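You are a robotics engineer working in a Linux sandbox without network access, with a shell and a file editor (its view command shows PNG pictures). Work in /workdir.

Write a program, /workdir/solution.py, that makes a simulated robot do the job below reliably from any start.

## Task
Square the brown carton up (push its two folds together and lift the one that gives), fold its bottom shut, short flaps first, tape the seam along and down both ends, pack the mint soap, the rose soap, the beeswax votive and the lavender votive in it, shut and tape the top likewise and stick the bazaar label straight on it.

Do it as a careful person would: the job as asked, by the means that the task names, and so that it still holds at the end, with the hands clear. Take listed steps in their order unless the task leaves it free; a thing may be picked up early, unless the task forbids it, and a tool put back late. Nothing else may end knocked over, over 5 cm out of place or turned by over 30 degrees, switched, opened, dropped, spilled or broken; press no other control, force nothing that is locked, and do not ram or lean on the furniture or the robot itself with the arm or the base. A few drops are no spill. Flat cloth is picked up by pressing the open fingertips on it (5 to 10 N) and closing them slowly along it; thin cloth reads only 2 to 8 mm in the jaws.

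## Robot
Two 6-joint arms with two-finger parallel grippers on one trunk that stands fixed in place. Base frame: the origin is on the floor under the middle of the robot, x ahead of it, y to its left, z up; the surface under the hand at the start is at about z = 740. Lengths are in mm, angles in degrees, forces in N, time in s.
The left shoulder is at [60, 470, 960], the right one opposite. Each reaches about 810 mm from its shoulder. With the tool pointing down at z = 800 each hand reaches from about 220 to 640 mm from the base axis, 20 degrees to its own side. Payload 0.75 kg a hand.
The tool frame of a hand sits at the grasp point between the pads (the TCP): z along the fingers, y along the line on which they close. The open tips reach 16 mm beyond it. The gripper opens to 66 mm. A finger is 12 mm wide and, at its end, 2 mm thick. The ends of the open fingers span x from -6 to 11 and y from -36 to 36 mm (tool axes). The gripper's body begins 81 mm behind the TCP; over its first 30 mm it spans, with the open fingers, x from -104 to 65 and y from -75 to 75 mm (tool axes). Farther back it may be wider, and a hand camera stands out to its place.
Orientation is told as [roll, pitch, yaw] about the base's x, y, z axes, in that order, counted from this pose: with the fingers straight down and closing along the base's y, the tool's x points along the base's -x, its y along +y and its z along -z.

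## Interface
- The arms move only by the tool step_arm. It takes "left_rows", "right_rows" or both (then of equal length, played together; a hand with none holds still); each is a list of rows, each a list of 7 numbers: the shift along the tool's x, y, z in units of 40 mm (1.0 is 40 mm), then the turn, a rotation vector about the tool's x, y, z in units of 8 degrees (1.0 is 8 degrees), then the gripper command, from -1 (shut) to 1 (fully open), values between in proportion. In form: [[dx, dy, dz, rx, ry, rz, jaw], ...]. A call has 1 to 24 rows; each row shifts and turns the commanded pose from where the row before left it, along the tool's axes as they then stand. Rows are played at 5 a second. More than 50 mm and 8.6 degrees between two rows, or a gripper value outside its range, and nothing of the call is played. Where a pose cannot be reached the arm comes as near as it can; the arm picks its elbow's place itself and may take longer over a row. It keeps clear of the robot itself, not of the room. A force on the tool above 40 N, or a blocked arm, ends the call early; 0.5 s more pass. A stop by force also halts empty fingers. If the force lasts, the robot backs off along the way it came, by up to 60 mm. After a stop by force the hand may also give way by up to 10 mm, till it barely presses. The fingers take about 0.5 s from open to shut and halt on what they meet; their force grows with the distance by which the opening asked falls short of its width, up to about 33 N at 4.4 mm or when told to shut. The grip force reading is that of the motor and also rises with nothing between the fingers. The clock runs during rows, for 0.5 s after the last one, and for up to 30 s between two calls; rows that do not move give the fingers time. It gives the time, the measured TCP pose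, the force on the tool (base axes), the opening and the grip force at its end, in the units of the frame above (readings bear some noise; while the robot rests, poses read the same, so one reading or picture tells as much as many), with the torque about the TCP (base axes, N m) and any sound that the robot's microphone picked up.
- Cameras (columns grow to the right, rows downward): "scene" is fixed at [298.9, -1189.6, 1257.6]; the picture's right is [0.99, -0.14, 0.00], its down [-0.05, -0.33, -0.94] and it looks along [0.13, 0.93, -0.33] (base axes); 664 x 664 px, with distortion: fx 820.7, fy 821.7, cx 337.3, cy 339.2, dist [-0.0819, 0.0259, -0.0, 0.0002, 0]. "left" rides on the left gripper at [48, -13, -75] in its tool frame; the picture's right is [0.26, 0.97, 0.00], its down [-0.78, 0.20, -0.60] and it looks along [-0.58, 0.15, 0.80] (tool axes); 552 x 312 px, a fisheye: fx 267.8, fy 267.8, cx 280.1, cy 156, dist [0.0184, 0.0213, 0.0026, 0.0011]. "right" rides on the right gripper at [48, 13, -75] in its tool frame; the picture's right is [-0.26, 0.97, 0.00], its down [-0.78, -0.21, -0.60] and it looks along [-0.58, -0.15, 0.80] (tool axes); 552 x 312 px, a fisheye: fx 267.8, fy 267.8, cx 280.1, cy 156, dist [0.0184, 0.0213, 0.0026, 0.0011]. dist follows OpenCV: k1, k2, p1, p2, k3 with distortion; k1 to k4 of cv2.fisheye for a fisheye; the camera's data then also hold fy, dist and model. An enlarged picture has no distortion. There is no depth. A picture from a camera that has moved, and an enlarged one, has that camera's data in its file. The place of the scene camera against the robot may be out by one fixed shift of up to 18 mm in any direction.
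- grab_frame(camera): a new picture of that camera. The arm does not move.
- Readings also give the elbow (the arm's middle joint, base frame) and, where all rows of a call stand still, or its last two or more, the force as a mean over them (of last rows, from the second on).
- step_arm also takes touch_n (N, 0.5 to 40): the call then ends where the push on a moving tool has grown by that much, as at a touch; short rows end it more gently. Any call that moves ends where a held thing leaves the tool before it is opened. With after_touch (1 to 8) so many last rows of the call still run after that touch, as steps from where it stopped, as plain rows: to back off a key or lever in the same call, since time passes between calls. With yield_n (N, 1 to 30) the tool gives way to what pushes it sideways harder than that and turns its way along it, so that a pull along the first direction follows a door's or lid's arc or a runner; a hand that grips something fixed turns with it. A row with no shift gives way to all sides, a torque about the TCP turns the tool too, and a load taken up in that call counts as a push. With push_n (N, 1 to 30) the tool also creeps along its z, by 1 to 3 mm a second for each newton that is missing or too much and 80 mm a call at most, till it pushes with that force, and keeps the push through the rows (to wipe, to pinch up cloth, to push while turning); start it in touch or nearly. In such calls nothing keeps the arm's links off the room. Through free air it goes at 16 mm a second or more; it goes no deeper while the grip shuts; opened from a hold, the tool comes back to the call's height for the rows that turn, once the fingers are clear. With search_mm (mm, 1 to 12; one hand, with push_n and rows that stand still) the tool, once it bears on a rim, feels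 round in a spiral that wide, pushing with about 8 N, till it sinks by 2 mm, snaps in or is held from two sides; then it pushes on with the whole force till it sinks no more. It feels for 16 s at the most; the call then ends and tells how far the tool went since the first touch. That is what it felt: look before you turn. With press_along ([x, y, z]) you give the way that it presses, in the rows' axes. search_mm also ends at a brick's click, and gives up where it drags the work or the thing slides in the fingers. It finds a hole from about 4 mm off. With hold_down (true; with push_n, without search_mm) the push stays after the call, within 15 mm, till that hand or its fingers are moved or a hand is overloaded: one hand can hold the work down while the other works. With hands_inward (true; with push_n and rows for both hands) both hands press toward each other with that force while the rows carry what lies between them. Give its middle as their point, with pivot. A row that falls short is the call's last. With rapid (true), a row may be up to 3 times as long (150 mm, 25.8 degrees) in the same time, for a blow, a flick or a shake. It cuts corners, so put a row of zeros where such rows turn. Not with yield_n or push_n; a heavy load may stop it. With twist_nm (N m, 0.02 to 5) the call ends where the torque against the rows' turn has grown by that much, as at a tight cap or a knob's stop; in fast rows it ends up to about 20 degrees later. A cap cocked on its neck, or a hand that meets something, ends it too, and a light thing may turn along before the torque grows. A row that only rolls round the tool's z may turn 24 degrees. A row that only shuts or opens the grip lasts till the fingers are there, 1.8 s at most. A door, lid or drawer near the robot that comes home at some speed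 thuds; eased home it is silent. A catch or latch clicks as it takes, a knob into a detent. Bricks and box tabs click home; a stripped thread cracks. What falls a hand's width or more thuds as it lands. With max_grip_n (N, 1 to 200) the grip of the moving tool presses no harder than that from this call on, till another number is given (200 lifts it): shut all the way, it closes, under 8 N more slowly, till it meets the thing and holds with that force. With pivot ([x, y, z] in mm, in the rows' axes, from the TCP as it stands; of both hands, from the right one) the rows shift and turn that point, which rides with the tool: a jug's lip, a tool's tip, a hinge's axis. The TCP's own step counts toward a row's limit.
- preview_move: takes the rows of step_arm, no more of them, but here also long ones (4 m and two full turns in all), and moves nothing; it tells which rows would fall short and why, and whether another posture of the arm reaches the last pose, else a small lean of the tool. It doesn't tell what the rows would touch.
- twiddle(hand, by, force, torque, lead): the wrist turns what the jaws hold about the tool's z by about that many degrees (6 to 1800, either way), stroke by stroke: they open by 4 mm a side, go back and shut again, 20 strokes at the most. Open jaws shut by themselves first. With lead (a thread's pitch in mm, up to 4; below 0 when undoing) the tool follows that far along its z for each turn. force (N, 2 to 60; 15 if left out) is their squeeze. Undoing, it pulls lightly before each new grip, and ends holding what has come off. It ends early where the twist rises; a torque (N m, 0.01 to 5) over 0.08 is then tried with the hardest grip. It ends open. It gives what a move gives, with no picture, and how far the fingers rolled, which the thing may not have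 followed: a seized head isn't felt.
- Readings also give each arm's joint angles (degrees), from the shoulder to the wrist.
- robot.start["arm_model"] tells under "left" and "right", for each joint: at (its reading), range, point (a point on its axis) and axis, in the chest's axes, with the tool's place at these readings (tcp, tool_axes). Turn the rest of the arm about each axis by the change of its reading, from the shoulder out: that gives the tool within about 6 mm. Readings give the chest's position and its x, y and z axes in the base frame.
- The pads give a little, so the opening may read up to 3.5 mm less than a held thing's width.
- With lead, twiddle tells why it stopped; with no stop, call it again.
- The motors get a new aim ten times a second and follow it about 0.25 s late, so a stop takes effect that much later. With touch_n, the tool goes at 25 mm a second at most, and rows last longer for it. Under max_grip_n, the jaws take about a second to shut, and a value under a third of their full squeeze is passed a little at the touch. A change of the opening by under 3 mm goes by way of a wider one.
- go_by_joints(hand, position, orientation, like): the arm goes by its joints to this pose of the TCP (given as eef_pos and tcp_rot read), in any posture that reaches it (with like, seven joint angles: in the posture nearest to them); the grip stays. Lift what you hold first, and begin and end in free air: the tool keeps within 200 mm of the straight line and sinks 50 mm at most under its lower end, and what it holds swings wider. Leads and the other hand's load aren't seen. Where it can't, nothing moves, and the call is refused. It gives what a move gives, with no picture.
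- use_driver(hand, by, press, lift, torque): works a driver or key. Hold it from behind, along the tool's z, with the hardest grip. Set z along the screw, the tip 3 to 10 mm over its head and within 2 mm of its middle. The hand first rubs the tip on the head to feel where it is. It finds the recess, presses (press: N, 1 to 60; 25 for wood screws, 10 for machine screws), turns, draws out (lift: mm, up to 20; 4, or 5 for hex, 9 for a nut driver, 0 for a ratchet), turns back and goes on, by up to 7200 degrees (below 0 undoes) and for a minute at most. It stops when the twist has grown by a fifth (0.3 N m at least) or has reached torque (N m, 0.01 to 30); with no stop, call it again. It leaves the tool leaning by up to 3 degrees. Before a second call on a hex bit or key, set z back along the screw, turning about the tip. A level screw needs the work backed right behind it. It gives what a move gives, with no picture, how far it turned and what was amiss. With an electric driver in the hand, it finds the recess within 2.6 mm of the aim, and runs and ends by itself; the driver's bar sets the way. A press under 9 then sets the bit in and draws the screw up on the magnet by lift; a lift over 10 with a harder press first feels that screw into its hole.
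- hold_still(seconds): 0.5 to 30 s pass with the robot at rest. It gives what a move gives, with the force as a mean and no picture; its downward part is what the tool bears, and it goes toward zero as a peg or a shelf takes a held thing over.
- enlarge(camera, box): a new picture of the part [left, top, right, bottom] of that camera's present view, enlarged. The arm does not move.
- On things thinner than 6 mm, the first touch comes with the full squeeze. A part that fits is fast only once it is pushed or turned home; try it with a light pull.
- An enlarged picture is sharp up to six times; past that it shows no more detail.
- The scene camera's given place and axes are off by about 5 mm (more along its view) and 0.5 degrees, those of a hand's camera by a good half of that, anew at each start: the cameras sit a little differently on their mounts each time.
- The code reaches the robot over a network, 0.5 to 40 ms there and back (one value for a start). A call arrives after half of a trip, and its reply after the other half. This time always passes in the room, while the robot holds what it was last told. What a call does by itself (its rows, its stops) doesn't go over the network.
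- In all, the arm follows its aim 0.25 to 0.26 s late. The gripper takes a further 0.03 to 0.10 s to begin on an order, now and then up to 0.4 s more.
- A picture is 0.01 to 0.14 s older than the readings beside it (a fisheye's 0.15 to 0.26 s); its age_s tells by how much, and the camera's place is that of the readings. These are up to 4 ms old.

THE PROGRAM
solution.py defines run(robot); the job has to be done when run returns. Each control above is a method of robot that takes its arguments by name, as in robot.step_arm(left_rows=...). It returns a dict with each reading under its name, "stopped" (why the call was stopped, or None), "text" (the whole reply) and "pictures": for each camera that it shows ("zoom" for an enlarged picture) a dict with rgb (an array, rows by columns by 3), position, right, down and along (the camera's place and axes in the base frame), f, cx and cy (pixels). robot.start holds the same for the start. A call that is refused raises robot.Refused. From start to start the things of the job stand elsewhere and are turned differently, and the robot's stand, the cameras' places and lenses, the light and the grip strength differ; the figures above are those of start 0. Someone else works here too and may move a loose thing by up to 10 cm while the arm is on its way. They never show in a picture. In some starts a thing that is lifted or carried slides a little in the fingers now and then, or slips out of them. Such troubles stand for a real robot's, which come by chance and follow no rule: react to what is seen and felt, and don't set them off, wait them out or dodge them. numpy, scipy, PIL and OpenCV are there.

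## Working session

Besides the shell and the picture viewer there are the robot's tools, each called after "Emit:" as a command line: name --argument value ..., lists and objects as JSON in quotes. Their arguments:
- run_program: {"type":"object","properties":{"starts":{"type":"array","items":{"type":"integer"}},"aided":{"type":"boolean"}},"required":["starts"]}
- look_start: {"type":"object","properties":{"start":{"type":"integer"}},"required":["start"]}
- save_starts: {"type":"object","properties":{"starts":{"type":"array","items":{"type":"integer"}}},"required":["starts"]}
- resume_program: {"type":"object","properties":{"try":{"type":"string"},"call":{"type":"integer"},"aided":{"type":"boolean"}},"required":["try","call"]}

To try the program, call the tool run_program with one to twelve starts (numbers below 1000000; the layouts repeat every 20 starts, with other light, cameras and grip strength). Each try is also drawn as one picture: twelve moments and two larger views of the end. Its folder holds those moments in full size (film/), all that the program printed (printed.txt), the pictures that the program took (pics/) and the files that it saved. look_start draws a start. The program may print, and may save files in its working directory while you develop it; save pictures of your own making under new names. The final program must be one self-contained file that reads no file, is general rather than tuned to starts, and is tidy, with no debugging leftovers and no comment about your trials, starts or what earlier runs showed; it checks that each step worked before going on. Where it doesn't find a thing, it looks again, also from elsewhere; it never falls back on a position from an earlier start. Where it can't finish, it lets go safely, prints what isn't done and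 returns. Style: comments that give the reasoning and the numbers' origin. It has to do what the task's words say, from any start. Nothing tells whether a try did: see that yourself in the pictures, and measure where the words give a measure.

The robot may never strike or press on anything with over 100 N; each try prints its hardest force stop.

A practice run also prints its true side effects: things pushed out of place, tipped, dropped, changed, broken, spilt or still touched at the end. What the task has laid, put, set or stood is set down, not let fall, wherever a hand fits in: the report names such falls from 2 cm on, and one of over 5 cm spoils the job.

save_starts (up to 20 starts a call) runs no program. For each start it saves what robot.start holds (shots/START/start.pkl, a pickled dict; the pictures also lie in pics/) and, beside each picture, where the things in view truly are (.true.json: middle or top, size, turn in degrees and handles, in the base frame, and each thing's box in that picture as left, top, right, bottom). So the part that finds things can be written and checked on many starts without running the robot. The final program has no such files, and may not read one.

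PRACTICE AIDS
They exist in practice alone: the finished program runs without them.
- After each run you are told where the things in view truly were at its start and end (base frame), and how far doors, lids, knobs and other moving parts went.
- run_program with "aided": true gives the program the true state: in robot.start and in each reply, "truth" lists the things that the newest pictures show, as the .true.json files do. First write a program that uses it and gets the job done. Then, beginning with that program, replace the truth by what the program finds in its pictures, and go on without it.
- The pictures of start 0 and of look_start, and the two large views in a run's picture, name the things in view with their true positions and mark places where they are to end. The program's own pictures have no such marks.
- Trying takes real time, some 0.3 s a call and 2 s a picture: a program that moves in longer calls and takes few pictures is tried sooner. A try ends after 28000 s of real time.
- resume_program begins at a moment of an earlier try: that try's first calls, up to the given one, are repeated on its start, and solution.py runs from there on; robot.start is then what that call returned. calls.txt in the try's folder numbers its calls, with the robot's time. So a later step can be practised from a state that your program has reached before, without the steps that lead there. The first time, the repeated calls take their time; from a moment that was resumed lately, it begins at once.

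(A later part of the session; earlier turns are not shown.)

```bash
cd /workdir; ls; wc -l fin/*; cat fin/1kin.py fin/2room.py
```

```text
__pycache__
an.py
dev.py
dry.py
exp.py
fin
fl.py
flib.py
fp.py
gunx.py
last.sh
lay.py
lb.py
lib.py
mk.sh
mont.py
pics
pk.py
runs
shots
solution.py
sq.py
src
start0
tp.py
ut.py
  160 fin/1kin.py
   98 fin/2room.py
  250 fin/3see.py
  283 fin/4arm.py
  145 fin/5things.py
  120 fin/6find.py
  119 fin/7goods.py
  166 fin/8open.py
 1341 total
"""Makes up the brown carton, packs it, tapes it and labels it.

The hand cameras first measure the arms' own errors against the flat carton. From then on every step is
planned from a fresh look, done, and checked by sight, sound or feel before the next one begins.
Lengths are in mm, angles in degrees, forces in N.
"""
import copy
import math
import re
from collections import namedtuple
from itertools import product

import cv2
import numpy as np
from scipy.spatial.transform import Rotation


class Trouble(Exception):
    """A step that cannot go on; the message tells what was seen or felt."""


# ---------------------------------------------------------------- geometry

X, Y, Z = np.eye(3)
NIL = np.zeros(3)
DOWN = np.diag([-1.0, 1.0, -1.0])      # the tool's axes at roll = pitch = yaw = 0
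SIDE = {"left": 1.0, "right": -1.0}


def vec(*values):
    return np.array(values, float)


def norm(v):
    return np.linalg.norm(v, axis=-1)


def unit(v):
    return v / norm(v)


def sind(deg):
    return math.sin(math.radians(deg))


def cosd(deg):
    return math.cos(math.radians(deg))


def wrap(deg, period=360.0):
    return (deg + period / 2) % period - period / 2


def heading(deg):
    return vec(cosd(deg), sind(deg), 0)


def azimuth(v):
    return np.degrees(np.arctan2(v[..., 1], v[..., 0]))


def level(p, z):
    return vec(p[0], p[1], z)


def from_rotvec(v):
    return cv2.Rodrigues(np.radians(v))[0]


def rotvec(R):
    return np.degrees(Rotation.from_matrix(R).as_rotvec() if np.trace(R) < 0 else cv2.Rodrigues(R)[0].ravel())


def turn(axis, deg):
    """The rotation about a unit axis; a stack of them for an array of angles."""
    if np.isscalar(deg):
        return from_rotvec(axis * deg)
    x, y, z = axis
    K, a = np.array([[0, -z, y], [z, 0, -x], [-y, x, 0]]), np.radians(deg)[..., None, None]
    return np.eye(3) + np.sin(a) * K + (1 - np.cos(a)) * (K @ K)


def aim(az, lean, roll=0.0):
    """Tool axes with the fingers leaning from straight down toward azimuth az, then rolled.

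    Unrolled, the jaws close level, with the small camera below and the big bracket on top.
    """
    return turn(Z, az) @ turn(Y, -lean) @ DOWN @ turn(Z, roll)


def tcp(tip, R):
    """The tool's place when the middle of the fingertips is at tip."""
    return tip - R[:, 2] * 16


# ---------------------------------------------------------------- the arms' kinematics

# Link lengths and joint ranges as arm_model gives them.
UPPER, UPPER_BEND, FORE, HAND = math.hypot(60, 300), math.degrees(math.atan2(60, 300)), 300.0, 199.8
Q_LOW, Q_HIGH = vec(-175, -104, 2, -175, -105, -175), vec(175, 70, 178, 175, 126, 175)
FLANGE = turn(Y, -90) @ DOWN


def shoulder(hand):
    return vec(60, 470 * SIDE[hand], 960)


def chain(hand, q):
    """The elbow, the wrist, the six joint axes and the tool's axes, for one posture or a stack of them."""
    s, (q1, q2, q3, q4, q5, q6) = -SIDE[hand], np.transpose(q)
    R1 = turn(Z, s * q1)
    elbow = shoulder(hand) + R1 @ turn(Y, q2) @ vec(60, 0, 300)
    R3 = R1 @ turn(Y, q2 + q3 - 90)
    R5 = R3 @ turn(X, s * q4) @ turn(Y, q5)
    axes = s * R1 @ Z, R1 @ Y, R1 @ Y, s * R3 @ X, R5 @ Y, s * R5 @ X
    return elbow, elbow + R3 @ X * FORE, axes, R5 @ turn(X, s * q6) @ FLANGE


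def tool_pose(hand, q):
    _, wrist, _, R = chain(hand, q)
    return wrist + R @ Z * HAND, R


def postures(hand, p, R):
    """Joint angles (elbow up) for both ways of the wrist, for one pose or a stack; NaN out of reach."""
    s = -SIDE[hand]
    w = p - R @ Z * HAND - shoulder(hand)
    d = norm(w)
    d = np.where((60 < d) & (d < UPPER + FORE), d, np.nan)
    rise = np.degrees(np.arcsin(w @ Z / d))
    at_shoulder = np.degrees(np.arccos((UPPER ** 2 + d * d - FORE ** 2) / (2 * UPPER * d)))
    at_elbow = np.degrees(np.arccos((UPPER ** 2 + FORE ** 2 - d * d) / (2 * UPPER * FORE)))
    q1, q2, q3 = azimuth(w), 90 - rise - at_shoulder - UPPER_BEND, 180 - at_elbow + UPPER_BEND
    M = turn(Y, np.asarray(90 - q2 - q3)) @ turn(Z, -q1) @ R @ FLANGE.T
    q5 = np.degrees(np.arccos(np.clip(M[..., 0, 0], -1, 1)))
    q4, q6 = np.degrees([np.arctan2(M[..., 1, 0], -M[..., 2, 0]), np.arctan2(M[..., 0, 1], M[..., 0, 2])])
    return np.array([np.transpose([s * q1, q2, q3, s * q4, q5, s * q6]),
                     np.transpose([s * q1, q2, q3, s * wrap(q4 + 180), -q5, s * wrap(q6 + 180)])])


def nearest_posture(hand, p, R, like):
    found = [q for q in postures(hand, p, R) if np.all(q > Q_LOW + 1) and np.all(q < Q_HIGH - 1)]
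    return min(found, key=lambda q: np.abs(q - like).sum(), default=None)


def follow(hand, way):
    """(strain, postures) of the easier way of the wrist along straight legs; strain is inf if neither does."""
    places, axes = [way[0].p[None]], [way[0].R[None]]
    for a, b in zip(way, way[1:]):
        v = rotvec(a.R.T @ b.R)
        t = np.linspace(0, 1, math.ceil(max(norm(b.p - a.p) / 25, norm(v) / 8, 0.1)) + 1)[1:]
        places.append(a.p + (b.p - a.p) * t[:, None])
        axes.append(a.R @ turn(v / max(norm(v), 1e-9), norm(v) * t))
    best = (math.inf, None)
    for qs in postures(hand, np.concatenate(places), np.concatenate(axes)):
        if np.all((qs > Q_LOW + 6) & (qs < Q_HIGH - 6)) and np.all(np.abs(np.diff(qs, axis=0)) < 40):
            # A stretched elbow and a straight wrist are where the arm follows worst.
            strain = max((45 - qs[:, 2].min()) / 15, (28 - np.abs(qs[:, 4]).min()) / 15, 0.2 * (qs[0, 4] < 0))
            best = min(best, (strain, qs), key=lambda found: found[0])
    return best


# ---------------------------------------------------------------- keeping clear of things

Box = namedtuple("Box", "p R half round", defaults=(False,))      # a round one is a cylinder about its z
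TABLE_Z = 740.0


def block(centre, yaw, size, is_round=False):
    return Box(vec(*centre), turn(Z, yaw), vec(*size) / 2, is_round)


def moved(boxes, p, R):
    return [box._replace(p=p + R @ box.p, R=R @ box.R) for box in boxes]


def box_gaps(box, points):
    d = np.abs((points - box.p) @ box.R)
    if box.round:
        d = np.stack([norm(d[..., :2]), 0 * d[..., 0], d[..., 2]], -1)
    d = d - box.half
    return norm(np.maximum(d, 0)) + np.minimum(d.max(-1), 0)


def hand_balls(hand, jaw):
    """Balls (x, y, z, radius) in the tool's frame that cover the hand, as measured on enlarged pictures."""
    balls = [(48, -13 * SIDE[hand], -75, 18), (-55, 0, -128, 20), (-92, 9, -114, 21), (-92, -9, -114, 21),
             (0, 0, -130, 35), (0, 0, -165, 33), (0, 0, -200, 38)]
    for s in (-1, 1):
        y = jaw / 2
        balls += [(2, s * (y + 1), 10, 6), (2, s * (y + 4), -6, 11), (0, s * (y + 5), -72, 16)]
        for x in (-1, 1):
            balls += [(7 * x, s * (y + 10), -28, 12), (16 * x, s * (y + 13), -52, 14),
                      (18 * x, s * 20, -96, 18), (12 * x, s * 58, -96, 18)]
    return np.array(balls, float)


def arm_balls(hand, qs, carried):
    """Centres and radii of the balls round a forearm, its hand and what that carries, for a stack of postures."""
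    elbow, wrist, _, R = chain(hand, np.atleast_2d(qs))
    on_hand = (wrist + R @ Z * HAND)[:, None] + carried[:, :3] @ R.transpose(0, 2, 1)
    on_arm = elbow[:, None] + (wrist - elbow)[:, None] * np.arange(7)[:, None] / 7
    return np.concatenate([on_hand, on_arm], 1), np.concatenate([carried[:, 3], np.full(7, 36.0)])


class Room(dict):
    """The things to keep clear of, as lists of boxes by name."""

    def __init__(self):
        # The robot's own stand ends 172 ahead of its middle and is 833 high.
        super().__init__(table=[block((600, 0, TABLE_Z - 200), 0, (2000, 3000, 400))],
                         stand=[block((-128, 0, 633), 0, (600, 1400, 400))])

    def gaps(self, hand, qs, carried, other=None, skip=()):
        """The least gap to each thing (and to the other arm's balls), for each posture."""
        points, radii = arm_balls(hand, qs, carried)
        found = {name: np.min([(box_gaps(box, points) - radii).min(1) for box in boxes], 0)
                 for name, boxes in self.items() if not name.startswith(tuple(skip))}
        if other is not None:
            found["other arm"] = (norm(points[:, :, None] - other[0]) - radii[:, None] - other[1]).min((1, 2))
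        return found

    def route(self, hand, start, goal, carried, other, margin=28.0):
        """Postures to pass through from start to goal with that margin, which dwindles only near the ends."""
        weight = vec(1, 1, 0.8, 0.3, 0.45, 0.25)      # about how far each joint moves the hand
        ends = np.array([start, goal])
        at_ends = np.array(list(self.gaps(hand, ends, carried, other).values()))
        end_points = arm_balls(hand, ends, carried)[0]

        def free(qs):
            gaps = np.array(list(self.gaps(hand, qs, carried, other).values()))
            away = norm(arm_balls(hand, qs, carried)[0][:, None] - end_points).max(-1)
            return np.all(gaps >= np.minimum(margin, (at_ends[:, None] - 3 + 0.15 * away).min(-1)), axis=0)

        def length(*qs):
            return sum(norm((b - a) * weight) for a, b in zip(qs, qs[1:]))

        def joined(a, b):
            return free(np.linspace(a, b, int(length(a, b) / 1.5) + 2)).all()

        if joined(start, goal):
            return [goal]
        rng = np.random.default_rng(0)
        for spread in (10, 20, 35):
            vias = start + (goal - start) * rng.uniform(-0.1, 1.1, (300, 1)).clip(0, 1)
            vias = np.clip(vias + rng.normal(0, spread, (300, 6)), Q_LOW + 8, Q_HIGH - 8)
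            vias = vias[vias[:, 2] > 30]
            firsts, lasts = [], []
            for q in sorted(vias[free(vias)], key=lambda via: length(start, via, goal))[:80]:
                reached, leads_on = joined(start, q), joined(q, goal)
                if reached and leads_on:
                    return [q, goal]
                firsts += [q] * int(reached)
                lasts += [q] * int(leads_on)
            for a, b in sorted(product(firsts, lasts), key=lambda pair: length(start, *pair, goal))[:80]:
                if joined(a, b):
                    return [a, b, goal]
        return None
```

```bash
cd /workdir; cat fin/3see.py fin/4arm.py
```

```text
# ---------------------------------------------------------------- pictures

# Hue, saturation and the play in hue of each colour, once the table's grey is made neutral.
COLOURS = {"card": (34, 0.43, 15), "green": (130, 0.26, 35), "pink": (338, 0.24, 24), "yellow": (48, 0.68, 14),
           "violet": (270, 0.30, 28), "red": (2, 0.62, 14), "tape": (30, 0.72, 9)}


def ramp(x, low, high):
    return np.clip((x - low) / (high - low), 0, 1)


class View:
    """A hand camera's fisheye picture: turns points of the base frame into pixels, and pixels into colours."""

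    def __init__(self, picture, hand, read_p, read_R, read_q):
        self.hand, self.read = hand, (read_p, read_R, read_q)
        u, _, vt = np.linalg.svd(np.column_stack([picture["right"], picture["down"], picture["along"]]))
        self.p, self.R = vec(*picture["position"]), u @ vt
        self.mount = read_R.T @ (self.p - read_p), read_R.T @ self.R
        self.f, self.c = vec(picture["f"], picture["fy"]), vec(picture["cx"], picture["cy"])
        self.k = picture["dist"]
        self.rgb = np.ascontiguousarray(picture["rgb"])
        # The nearly grey parts, mostly the table, tell the colour cast and the exposure.
        some = self.rgb[::4, ::4].reshape(-1, 3).astype(np.float32)
        some = some[(some.max(1) > 90) & (some.max(1) < 245) & (some.min(1) > 0.85 * some.max(1))]
        grey = np.median(some, 0) if len(some) > 200 else np.float32([170, 170, 170])
        self.hsv = cv2.split(cv2.cvtColor(self.rgb / grey, cv2.COLOR_RGB2HSV))
        self.blind = np.zeros(self.rgb.shape[:2], bool)
        self.maps = {}

    def corrected(self, errors):
        """The same picture, from where the camera truly was if its arm has those errors."""
        view = copy.copy(self)
        p, R = errors.true_pose(self.hand, *self.read)
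        view.p, view.R = p + R @ (self.mount[0] + errors.camera), R @ from_rotvec(errors.tilt) @ self.mount[1]
        return view

    def pixels(self, points):
        c = (points - self.p) @ self.R
        r = np.maximum(norm(c[..., :2]), 1e-9)
        a = np.minimum(np.arctan2(r, c[..., 2]), 1.5)
        a = a * np.polyval([*self.k[::-1], 1], a * a)
        return c[..., :2] * (a / r)[..., None] * self.f + self.c

    def hide(self, centres, radii):
        """Marks the robot's own black parts, which lie within those balls, as telling nothing."""
        cover = np.zeros(self.blind.shape, np.uint8)
        for pixel, distance, radius in zip(self.pixels(centres), norm(centres - self.p), radii + 9):
            if distance > radius:
                cv2.circle(cover, pixel.astype(int), int(self.f[0] * math.asin(radius / distance)), 1, -1)
        _, s, v = self.hsv
        black = cover & ((v < 0.22) | (v < 0.62) & (s < 0.27))
        self.blind |= cv2.dilate(black, np.ones((3, 3))) > 0

    def colour(self, name):
        """How well each pixel matches a colour, from 0 to 1; NaN where the robot is in the way."""
        if name not in self.maps:
            h, s, v = self.hsv
            if name == "black":
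                match = ramp(v, 0.85, 0.5) * ramp(s, 0.45, 0.3)
            elif name == "white":
                match = ramp(v, 0.6, 1.35) * ramp(s, 0.3, 0.15)
            elif name == "table":
                match = ramp(np.abs(v - 1), 0.45, 0.3) * ramp(s, 0.15, 0.09)
            else:
                hue, saturation, play = COLOURS[name]
                match = ramp(s / saturation, 0.25, 0.85) * np.exp(-(wrap(h - hue) / play) ** 4) * ramp(v, 0.12, 0.25)
                if name in ("green", "pink"):
                    match = self.with_glare(match * ramp(s, 0.6, 0.5))
            self.maps[name] = np.where(self.blind, np.nan, match).astype(np.float32)
        return self.maps[name]

    def with_glare(self, match):
        """Glare bleaches a soap's top, which still belongs to the coloured sides that it adjoins."""
        glare = ((self.rgb.max(2) > 250) | (self.hsv[2] > 1.35)) & (self.hsv[1] < 0.22)
        count, labels, stats, _ = cv2.connectedComponentsWithStats(np.uint8(glare))
        border = np.bincount(labels[cv2.dilate(np.uint8(match > 0.5), np.ones((3, 3))) > 0], minlength=count)
        adjoins = (border > np.sqrt(stats[:, cv2.CC_STAT_AREA])) & (np.arange(count) > 0)
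        return np.maximum(match, adjoins[labels])

    def sample(self, name, points):
        """That colour's match at a grid of points."""
        return sample(self.colour(name), self.pixels(points))


def sample(image, pixels):
    pixels = pixels.astype(np.float32)
    return cv2.remap(image, pixels[..., 0], pixels[..., 1], cv2.INTER_LINEAR, borderValue=math.nan)


# ---------------------------------------------------------------- fitting outlines to pictures

SQUARE = np.array([(1, 1), (-1, 1), (-1, -1), (1, -1)], float)
CIRCLE = np.array([(cosd(a), sind(a)) for a in np.arange(0, 360, 22.5)]) * 1.01
Fit = namedtuple("Fit", "x share count doubt")


def faces(box):
    """A box's cross-section, and the normals and distances of its faces: the sides, then top and bottom."""
    corners = (CIRCLE if box.round else SQUARE) * box.half[:2]
    normals = np.cross(np.roll(corners, -1, 0) @ [X, Y] - corners @ [X, Y], Z)
    normals /= norm(normals)[:, None]
    return corners, np.vstack([normals, Z, -Z]), np.r_[(normals[:, :2] * corners).sum(1), box.half[2], box.half[2]]


def first_hit(boxes, eye, points):
    """Where the lines from the eye through the points first meet a box: 1 is at the point, inf is nowhere."""
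    found = np.full(points.shape[:-1], np.inf)
    for box in boxes:
        _, normals, distances = faces(box)
        rate = (points - eye) @ box.R @ normals.T
        t = (distances - normals @ box.R.T @ (eye - box.p)) / np.where(np.abs(rate) < 1e-9, 1e-9, rate)
        enter, leave = np.where(rate < 0, t, 0).max(-1), np.where(rate > 0, t, np.inf).min(-1)
        found = np.where(enter < leave, np.minimum(found, enter), found)
    return found


def placed(boxes, index, local):
    places, axes = np.array([box.p for box in boxes]), np.array([box.R for box in boxes])
    return places[index] + np.einsum("nij,nj->ni", axes[index], local)


def outline(view, boxes, screens=(), pitch=6.0):
    """Points about pitch pixels apart on the outline of the boxes, where no screen hides it.

    Gives each point's box, its place in that box's frame, and the outward direction in the picture.
    """
    index, local, along = [np.zeros(0, int)], [np.zeros((0, 3))], [np.zeros((0, 3))]
    for i, box in enumerate(boxes):
        corners, normals, distances = faces(box)
        facing = normals @ box.R.T @ (view.p - box.p) > distances
        sides, step = facing[:-2], pitch * norm(view.p - box.p) / view.f[0]
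        top, bottom = (corners @ [X, Y] + Z * z for z in (box.half[2], -box.half[2]))
        # An edge is on the outline where just one of its two faces is turned to the camera.
        seen = np.r_[sides != facing[-2], sides != facing[-1], sides != np.roll(sides, 1)]
        starts = np.vstack([top, bottom, bottom])[seen]
        runs = np.vstack([np.roll(top, -1, 0), np.roll(bottom, -1, 0), top])[seen] - starts
        counts = (norm(runs) / step + 0.75).astype(int)
        edge = np.repeat(np.arange(len(runs)), counts)
        t = (np.arange(len(edge)) - (np.cumsum(counts) - counts)[edge] + 0.5) / counts[edge]
        index.append(np.full(len(edge), i))
        local.append(starts[edge] + runs[edge] * t[:, None])
        along.append(runs[edge] @ box.R.T)
    index, local, along = map(np.concatenate, (index, local, along))
    points = placed(boxes, index, local)
    sight = points - view.p
    out = np.cross(along, sight)      # one pixel outward
    out *= (np.sign((out * (points - placed(boxes, index, 0 * local))).sum(1))
            * norm(sight) / view.f[0] / np.maximum(norm(out), 1e-9))[:, None]
    keep = np.isinf(first_hit(boxes, view.p, points + out * vec(0.4, 3)[:, None, None])).all(0)
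    keep &= (first_hit(screens, view.p, points + out * vec(-3, 3)[:, None, None]) > 0.99).all(0)
    keep &= sight @ view.R[:, 2] > 0.3 * norm(sight)
    pixels = view.pixels(points)
    normal = (view.pixels(points + along / 100) - pixels)[:, ::-1] * (1, -1)
    normal *= (np.sign(((view.pixels(points + out) - pixels) * normal).sum(1)) / np.maximum(norm(normal), 1e-9))[:, None]
    return index[keep], local[keep], normal[keep]


def edges(image, pixels, normals, reach):
    """How far out along each normal the image drops most steeply, and by how much (NaN where it is hidden)."""
    steps, n = np.arange(-reach - 3, reach + 4), 2 * reach + 1
    values = sample(image, pixels[:, None] + normals[:, None] * steps[:, None])
    drop = sum(w * (values[:, 3 - k:3 - k + n] - values[:, 3 + k:3 + k + n]) for k, w in ((1, 0.4), (2, 0.4), (3, 0.2)))
    hidden, drop = np.isnan(drop[:, reach]), np.nan_to_num(drop)
    best = np.argmax(drop * (1 - 0.5 * (steps[3:-3] / (reach + 1)) ** 2), 1).clip(1, n - 2)
    a, b, c = (drop[np.arange(len(drop)), best + k] for k in (-1, 0, 1))
    return best - reach + np.clip((c - a) / np.maximum(2 * (2 * b - a - c), 1e-6), -1, 1), np.where(hidden, np.nan, b)


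def fit(model, guess, spread, reaches=(24, 24, 12, 12, 6, 6, 3, 3), start=None):
    """Moves the parameters till the model's outlines lie on the edges of their colours.

    model(parameters) lists (view, colour, boxes, screens); spread is how far each parameter may well lie from
    the guess. Each pass seeks edges within its reach in pixels. Also gives the share of the visible outline
    that ends on an edge, the number of such points, and each parameter's standard error.
    """
    guess, spread = vec(*guess), vec(*spread)
    x = vec(*(guess if start is None else start))
    for reach in reaches:
        marks, visible = {}, 0
        for i, (view, colour, boxes, screens) in enumerate(model(x)):
            index, local, normal = outline(view, boxes, screens)
            if len(index):
                pixels = view.pixels(placed(boxes, index, local))
                offset, drop = edges(view.colour(colour), pixels, normal, reach)
                good = drop > 0.2
                visible += np.isfinite(drop).sum()
                if good.any():
                    marks[i] = [a[good] for a in (index, local, normal, (pixels * normal).sum(1) + offset, drop)]
        if not marks:
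            return Fit(x, 0.0, 0, spread)

        def misses(parameters):
            parts = model(parameters)
            return np.concatenate([(parts[i][0].pixels(placed(parts[i][2], index, local)) * normal).sum(1) - goal
                                   for i, (index, local, normal, goal, _) in marks.items()])

        miss, strength = misses(x), ramp(np.concatenate([mark[4] for mark in marks.values()]), 0, 0.6)
        slope = np.column_stack([(misses(x + nudge) - miss) * 50 for nudge in np.diag(spread / 50)])
        step = np.zeros(len(x))
        for scale in reach * vec(1, 0.6, 0.4, 0.3, 0.3):
            # Far misses count little; and as neighbours err together, each counts as good to half the reach.
            weight = strength / (1 + ((miss + slope @ step) / scale) ** 2) ** 2 / (reach / 2) ** 2
            firmness = slope.T @ (slope * weight[:, None]) + np.eye(len(x))
            step = -np.linalg.solve(firmness, slope.T @ (weight * miss) + (x - guess) / spread)
        x = x + step * spread
    count = int((np.abs(miss + slope @ step) < 1.5).sum())
    return Fit(x, min(1.0, count / max(visible, 1)), count, np.sqrt(np.diag(np.linalg.inv(firmness))) * spread)


CELL = 5.0      # the maps of the table, over all that the arms can reach, have cells this wide
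CELLS = np.stack(np.meshgrid(np.arange(150, 850, CELL), np.arange(-800, 500, CELL), indexing="ij"), -1) @ [X, Y]


def chart(views, colour, z):
    """A map of where the views show a colour at height z, and of where they show anything."""
    total, seen = np.zeros((2, *CELLS.shape[:2]), np.float32)
    for view in views:
        match = view.sample(colour, CELLS + Z * z)
        # Near, steep views count most.
        weight = np.isfinite(match) * ((view.p[2] - z) / norm(CELLS + Z * z - view.p) ** 2 * 300) ** 3
        total += weight * np.nan_to_num(match)
        seen += weight
    return total / (seen + 1e-3), seen / (seen + 1e-3)


def search(views, parts, yaws, near=None, within=150.0):
    """(score, x, y, yaw) where coloured parts, given about the origin, best match the table's maps.

    A part scores by how much more of its colour lies on it than in a 20 mm band round it.
    """
    span = CELL * np.arange(-50, 51)
    grid = np.stack(np.meshgrid(span, span, indexing="ij"), -1) @ [X, Y]
    heights = [np.mean([box.p[2] + np.abs(box.R[2]) @ box.half for box in boxes]) for _, boxes, _ in parts]
    maps = [chart(views, colour, z) for (colour, _, _), z in zip(parts, heights)]
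    allowed = True if near is None else norm(CELLS - level(near, 0)) < within
    best = (-math.inf, 0.0, 0.0, 0.0)
    for yaw in yaws:
        score = 0.0
        for (_, boxes, _), (match, seen) in zip(parts, maps):
            gaps = np.min([box_gaps(box, grid + Z * box.p[2]) for box in moved(boxes, NIL, turn(Z, yaw))], 0)
            for sign, stencil in ((1, gaps < 1), (-1, (gaps > 5) & (gaps < 25))):
                sums = [cv2.filter2D(a, -1, np.float32(stencil / stencil.sum()), borderType=cv2.BORDER_CONSTANT)
                        for a in (match, seen)]
                score = score + (sign * sums[0] - 0.3 * (1 - sums[1])) / len(parts)
        cell = np.unravel_index(np.argmax(np.where(allowed, score, -9)), score.shape)
        best = max(best, (float(score[cell]), *CELLS[cell][:2], float(yaw)))
    return best


# ---------------------------------------------------------------- driving the arms

# The joints' friction and give, from readings in free air and against the table.
DEAD_BAND = vec(0.14, 0.62, 0.4, 0.2, 0.22, 0.2)      # how far a joint trails its command
SAG = vec(0, -0.8, -0.42, 0, 0, 0)                    # what the arm's own weight adds to that
STIFF = vec(72, 330, 280, 40, 80, 20)                 # N m a radian
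ROW_MM, ROW_DEG = 36.0, 6.2      # a row's limits (50 mm, 8.6 degrees), less room for the lead on friction
OPEN, SHUT = 66.0, 0.0

# A wanted pose with the jaws' opening and the force to push with; what is left out stays as it was.
Row = namedtuple("Row", "p R jaw push q", defaults=(None,) * 5)
STAY = Row()
Plan = namedtuple("Plan", "hand way qs gap worth")


def tip_row(tip, R, jaw=None, push=None):
    return Row(tcp(tip, R), R, jaw, push)


class Errors(namedtuple("Errors", "joints shift camera tilt")):
    """How an arm truly differs from its readings: its joints' zeros, its shoulder's place and its camera's mount."""

    @classmethod
    def of(cls, x):
        return cls(*np.split(x, [6, 9, 12]))

    def true_pose(self, hand, p, R, q):
        (p0, R0), (p1, R1) = tool_pose(hand, q), tool_pose(hand, q + self.joints)
        return p + p1 - p0 + self.shift, R1 @ R0.T @ R


class Arm:
    """One arm: where it truly is (at, axes), what is wanted (p, R, q), and the command sent to get that."""

    def __init__(self, hand, reply):
        self.hand, self.errors = hand, Errors.of(np.zeros(15))
        self.bias, self.push, self.load = SAG.copy(), NIL, np.zeros((0, 4))
        self.jaw = min(OPEN, reply[hand + "_opening"])
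        self.read(reply)
        self.restart(*self.neutral())

    def read(self, reply):
        h = self.hand
        self.reading = (vec(*reply[h + "_eef_pos"]),
                        Rotation.from_euler("xyz", reply[h + "_tcp_rot"], degrees=True).as_matrix() @ DOWN,
                        np.delete(vec(*reply[h + "_joint angles"]), 2))
        self.opening = reply[h + "_opening"]
        self.correct(self.errors)

    def correct(self, errors):
        self.errors = errors
        self.at, self.axes = errors.true_pose(self.hand, *self.reading)
        self.joints = self.reading[2] + errors.joints

    @property
    def tip(self):
        return self.at + self.axes[:, 2] * 16

    def pose(self, q):
        p, R = tool_pose(self.hand, q)
        return p + self.errors.shift, R

    def posture(self, p, R, like):
        return nearest_posture(self.hand, p - self.errors.shift, R, like)

    def command(self, q, lead=0.0):
        return tool_pose(self.hand, q - self.errors.joints + self.bias + lead)

    def neutral(self):
        """The command that would hold the tool where it stands."""
        q = self.posture(self.at, self.axes, self.joints)
        return self.command(self.joints if q is None else q)

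    def restart(self, p, R):
        """The command is known to be this pose; what is wanted is where the tool stands."""
        self.sent, self.push = (p, R), NIL
        self.p, self.R, self.q = self.at, self.axes, self.joints
        q = nearest_posture(self.hand, p, R, self.reading[2])
        self.lead = np.zeros(6) if q is None else np.clip((q - self.reading[2] - self.bias) / DEAD_BAND, -1, 1)

    def resync(self):
        """After a move through free air: the command must be the one that leaves the tool here."""
        q = self.posture(self.at, self.axes, self.joints)
        self.p, self.R, self.q = self.at, self.axes, self.joints if q is None else q
        self.sent = self.command(self.q, self.lead * DEAD_BAND)

    def balls(self, jaw=None):
        return np.vstack([hand_balls(self.hand, max(self.jaw, self.opening) if jaw is None else jaw), self.load])

    def filled(self, way):
        """The way from the wanted pose on, with nothing left out."""
        rows = [Row(self.p, self.R, self.jaw, self.push)]
        for row in way:
            rows.append(Row(*(old if new is None else new for old, new in zip(rows[-1], row))))
        return rows

    def glide(self, start, goal, jaw, speed):
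        """Rows that turn all joints evenly to a posture, which also passes the wrist's dead point."""
        marks = np.linspace(0, 1, 41)
        places, axes = self.pose(start + (goal - start) * marks[:, None])
        spins = np.array([norm(rotvec(a.T @ b)) for a, b in zip(axes, axes[1:])])
        cost = np.maximum(norm(np.diff(places, axis=0)) / min(ROW_MM, speed / 5), spins / ROW_DEG)
        total = np.r_[0, np.cumsum(np.maximum(cost, np.abs(goal - start).max() / 40 / 12) + 1e-6)]
        ts = np.interp(np.linspace(0, total[-1], math.ceil(total[-1]) + 1)[1:], total, marks)
        return [Row(*self.pose(q), jaw, NIL, q) for q in start + (goal - start) * ts[:, None]]

    def steps(self, rows):
        """Each wanted row with its posture, its lead on the friction and its command."""
        last, lead, steps = self.q, self.lead, []
        for row in rows:
            q = self.posture(row.p, row.R, last) if row.q is None else row.q
            if q is None or np.abs(q - last).max() > 45:
                raise Trouble(f"the {self.hand} arm cannot reach {np.round(row.p)} that way")
            lead = np.clip(lead + (q - last) / 0.12, -1, 1)
            # To push, each joint is told to go on by as much as it gives under that force.
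            elbow, wrist, axes, _ = chain(self.hand, q)
            levers = row.p - np.array([shoulder(self.hand)] * 2 + [elbow] + [wrist] * 3)
            give = np.degrees(np.cross(axes, levers) @ row.push / 1000 / STIFF)
            steps.append((row._replace(q=q), lead, self.command(q, lead * DEAD_BAND + give)))
            last = q
        return steps

    def encode(self, steps):
        """The steps as step_arm takes them, and the commands that they come to within its limits."""
        (p0, R0), rows, commands = self.sent, [], []
        for row, _, (p, R) in steps:
            shift, spin = R0.T @ (p - p0), rotvec(R0.T @ R)
            shift, spin = shift * 49.5 / max(norm(shift), 49.5), spin * 8.5 / max(norm(spin), 8.5)
            p0, R0 = p0 + R0 @ shift, R0 @ from_rotvec(spin)
            rows.append([float(a) for a in (*shift / 40, *spin / 8, np.clip(row.jaw / 33 - 1, -1, 1))])
            commands.append((p0, R0))
        return rows, commands

    def played(self, steps, commands, stop):
        if not stop:
            (self.p, self.R, self.jaw, self.push, self.q), self.lead, _ = steps[-1]
            self.sent = commands[-1]
            return
        named = re.search(r"row (\d+)", stop)
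        k = min(int(named.group(1)), len(steps)) - 1 if named else len(steps) - 1
        self.jaw = steps[k][0].jaw
        self.restart(*self.neutral())      # after a stop, the command is the measured pose


class Body:
    """The robot's calls, with both arms' true poses kept in the base frame."""

    def __init__(self, robot):
        self.robot, self.room, self.heard = robot, Room(), ""
        self.arms = {hand: Arm(hand, robot.start) for hand in SIDE}
        self.left, self.right = self.arms.values()

    def call(self, name, **arguments):
        try:
            reply = getattr(self.robot, name)(**arguments)
        except self.robot.Refused as refusal:
            raise Trouble(f"a call was refused: {refusal}") from refusal
        if "left_eef_pos" in reply:
            for arm in self.arms.values():
                arm.read(reply)
        self.heard += f"{reply.get('heard') or ''} "
        return reply

    def play(self, rows, may_stop=False, **options):
        """Plays wanted rows for one hand or both. A stop is Trouble, or else its reason is returned."""
        steps = {hand: self.arms[hand].steps(some) for hand, some in rows.items()}
        for i in range(0, max(map(len, rows.values())), 24):
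            coded = {hand: self.arms[hand].encode(some[i:i + 24]) for hand, some in steps.items()}
            stop = self.call("step_arm", **{hand + "_rows": coded[hand][0] for hand in rows}, **options)["stopped"]
            for hand in rows:
                self.arms[hand].played(steps[hand][i:i + 24], coded[hand][1], stop)
            if stop and may_stop:
                return stop
            if stop:
                raise Trouble(f"the {' and '.join(rows)} hand was stopped: {stop}")
        return None

    def together(self, ways, speed=60.0, **options):
        """Moves the hands along straight legs, leg by leg in step."""
        rows = {hand: [] for hand in ways}
        ways = [self.arms[hand].filled(way) for hand, way in ways.items()]
        for legs in zip(*(zip(way, way[1:]) for way in ways)):
            spins = [rotvec(a.R.T @ b.R) for a, b in legs]
            n = math.ceil(max(*(norm(b.p - a.p) / min(ROW_MM, speed / 5) for a, b in legs),
                              *(norm(spin) / ROW_DEG for spin in spins), 1) - 1e-6)
            for some, (a, b), spin in zip(rows.values(), legs, spins):
                some += [Row(a.p + (b.p - a.p) * t, a.R @ from_rotvec(spin * t), b.jaw, a.push + (b.push - a.push) * t)
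                         for t in np.arange(1, n + 1) / n]
        return self.play(rows, **options)

    def move(self, hand, *way, **options):
        return self.together({hand: way}, **options)

    def other(self, hand):
        """The balls round the other arm."""
        arm = self.left if hand == "right" else self.right
        points, radii = arm_balls(arm.hand, arm.q, arm.balls())
        return points[0], radii

    def choose(self, hand, options, jaw=SHUT, skip=(), enough=20.0, other=None):
        """Of several (way, merit), the one that the arm follows best and with most room; None if it reaches none."""
        best, balls = None, self.arms[hand].balls(jaw)
        for way, merit in sorted(options, key=lambda option: -option[1]):
            if best and merit + enough <= best.worth:
                break
            way = self.arms[hand].filled(way)[1:] if any(row.p is None or row.R is None for row in way) else way
            strain, qs = follow(hand, way)
            if qs is not None and not (best and merit + enough - 20 * strain <= best.worth):
                # The table's height is known well, so the hand may come 15 mm nearer to it than to other things.
                gap = min(gaps.min() + 15 * (name == "table")
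                          for name, gaps in self.room.gaps(hand, qs, balls, other, skip).items())
                # A millimetre of overlap weighs three times as much as one of spare room.
                worth = merit + min(gap, enough) + 2 * min(gap, 0) - 20 * strain - norm(qs[0] - self.arms[hand].q) / 100
                if not best or worth > best.worth:
                    best = Plan(hand, way, qs, gap, worth)
        return best

    def go(self, hand, row, like=None, speed=200.0):
        """Goes to a pose through free air, round what stands in the room."""
        arm = self.arms[hand]
        jaw = arm.jaw if row.jaw is None else row.jaw
        goal = arm.posture(row.p, row.R, arm.q if like is None else like)
        for _ in range(3):
            balls = arm.balls(max(jaw, arm.opening))
            vias = goal is not None and self.room.route(hand, arm.q, goal, balls, self.other(hand))
            if not vias:
                raise Trouble(f"the {hand} arm finds no way to {np.round(row.p)}")
            rows = [each for a, b in zip([arm.q] + vias, vias) for each in arm.glide(a, b, jaw, speed)]
            self.play({hand: rows + rows[-1:]})
            if norm(arm.at - row.p) < 12 and np.abs(arm.joints - goal).max() < 4:
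                return
            arm.resync()
        raise Trouble(f"the {hand} arm stays short of {np.round(row.p)}")

    def settle(self, *hands):
        """In free air: takes out what is left between the wanted pose and the true one."""
        for _ in range(3):
            arms = [arm for arm in map(self.arms.get, hands) if norm(arm.p - arm.at) > 1.5]
            if not arms:
                return
            for arm in arms:
                error = arm.q - arm.joints
                off = np.abs(error) > 0.14
                # Only a joint that was pulled the right way and fell short shows a lasting load.
                arm.bias += np.where(off & (arm.lead * error > 0), np.clip(error, -1, 1), 0)
                arm.lead = np.where(off, np.sign(error), arm.lead)
            self.together({arm.hand: [STAY] for arm in arms})

    def begin(self, plan, what):
        """Goes to the start of a planned way and returns that way."""
        if plan is None:
            raise Trouble(f"no way is found to {what}")
        self.go(plan.hand, plan.way[0], plan.qs[0])
        self.settle(plan.hand)
        return plan.way

    def feel(self, hand, direction, reach, step=3.0, lag=3.0):
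        """Steps along a direction and tells whether the hand was held up; it is left pressing by about lag mm.

        Friction makes the force reading jump by 10 N in free air, so a touch is told by the tool
        falling behind its command instead.
        """
        arm, free = self.arms[hand], []
        for _ in range(math.ceil(reach / step)):
            before = arm.at
            if self.move(hand, Row(arm.p + direction * step), may_stop=True):
                return True
            behind = (arm.p - arm.at) @ direction
            if (arm.at - before) @ direction > 0.45 * step:
                free.append(behind)
            elif behind > lag + np.median(free[-3:] or [7.0]):
                return True
        return False

    def look(self, hand):
        arm = self.arms[hand]
        view = View(self.call("grab_frame", camera=hand)["pictures"][hand], hand, *arm.reading).corrected(arm.errors)
        for each in self.arms.values():
            points, radii = arm_balls(each.hand, each.joints, hand_balls(each.hand, each.opening))
            view.hide(points[0], radii)
        return view
```

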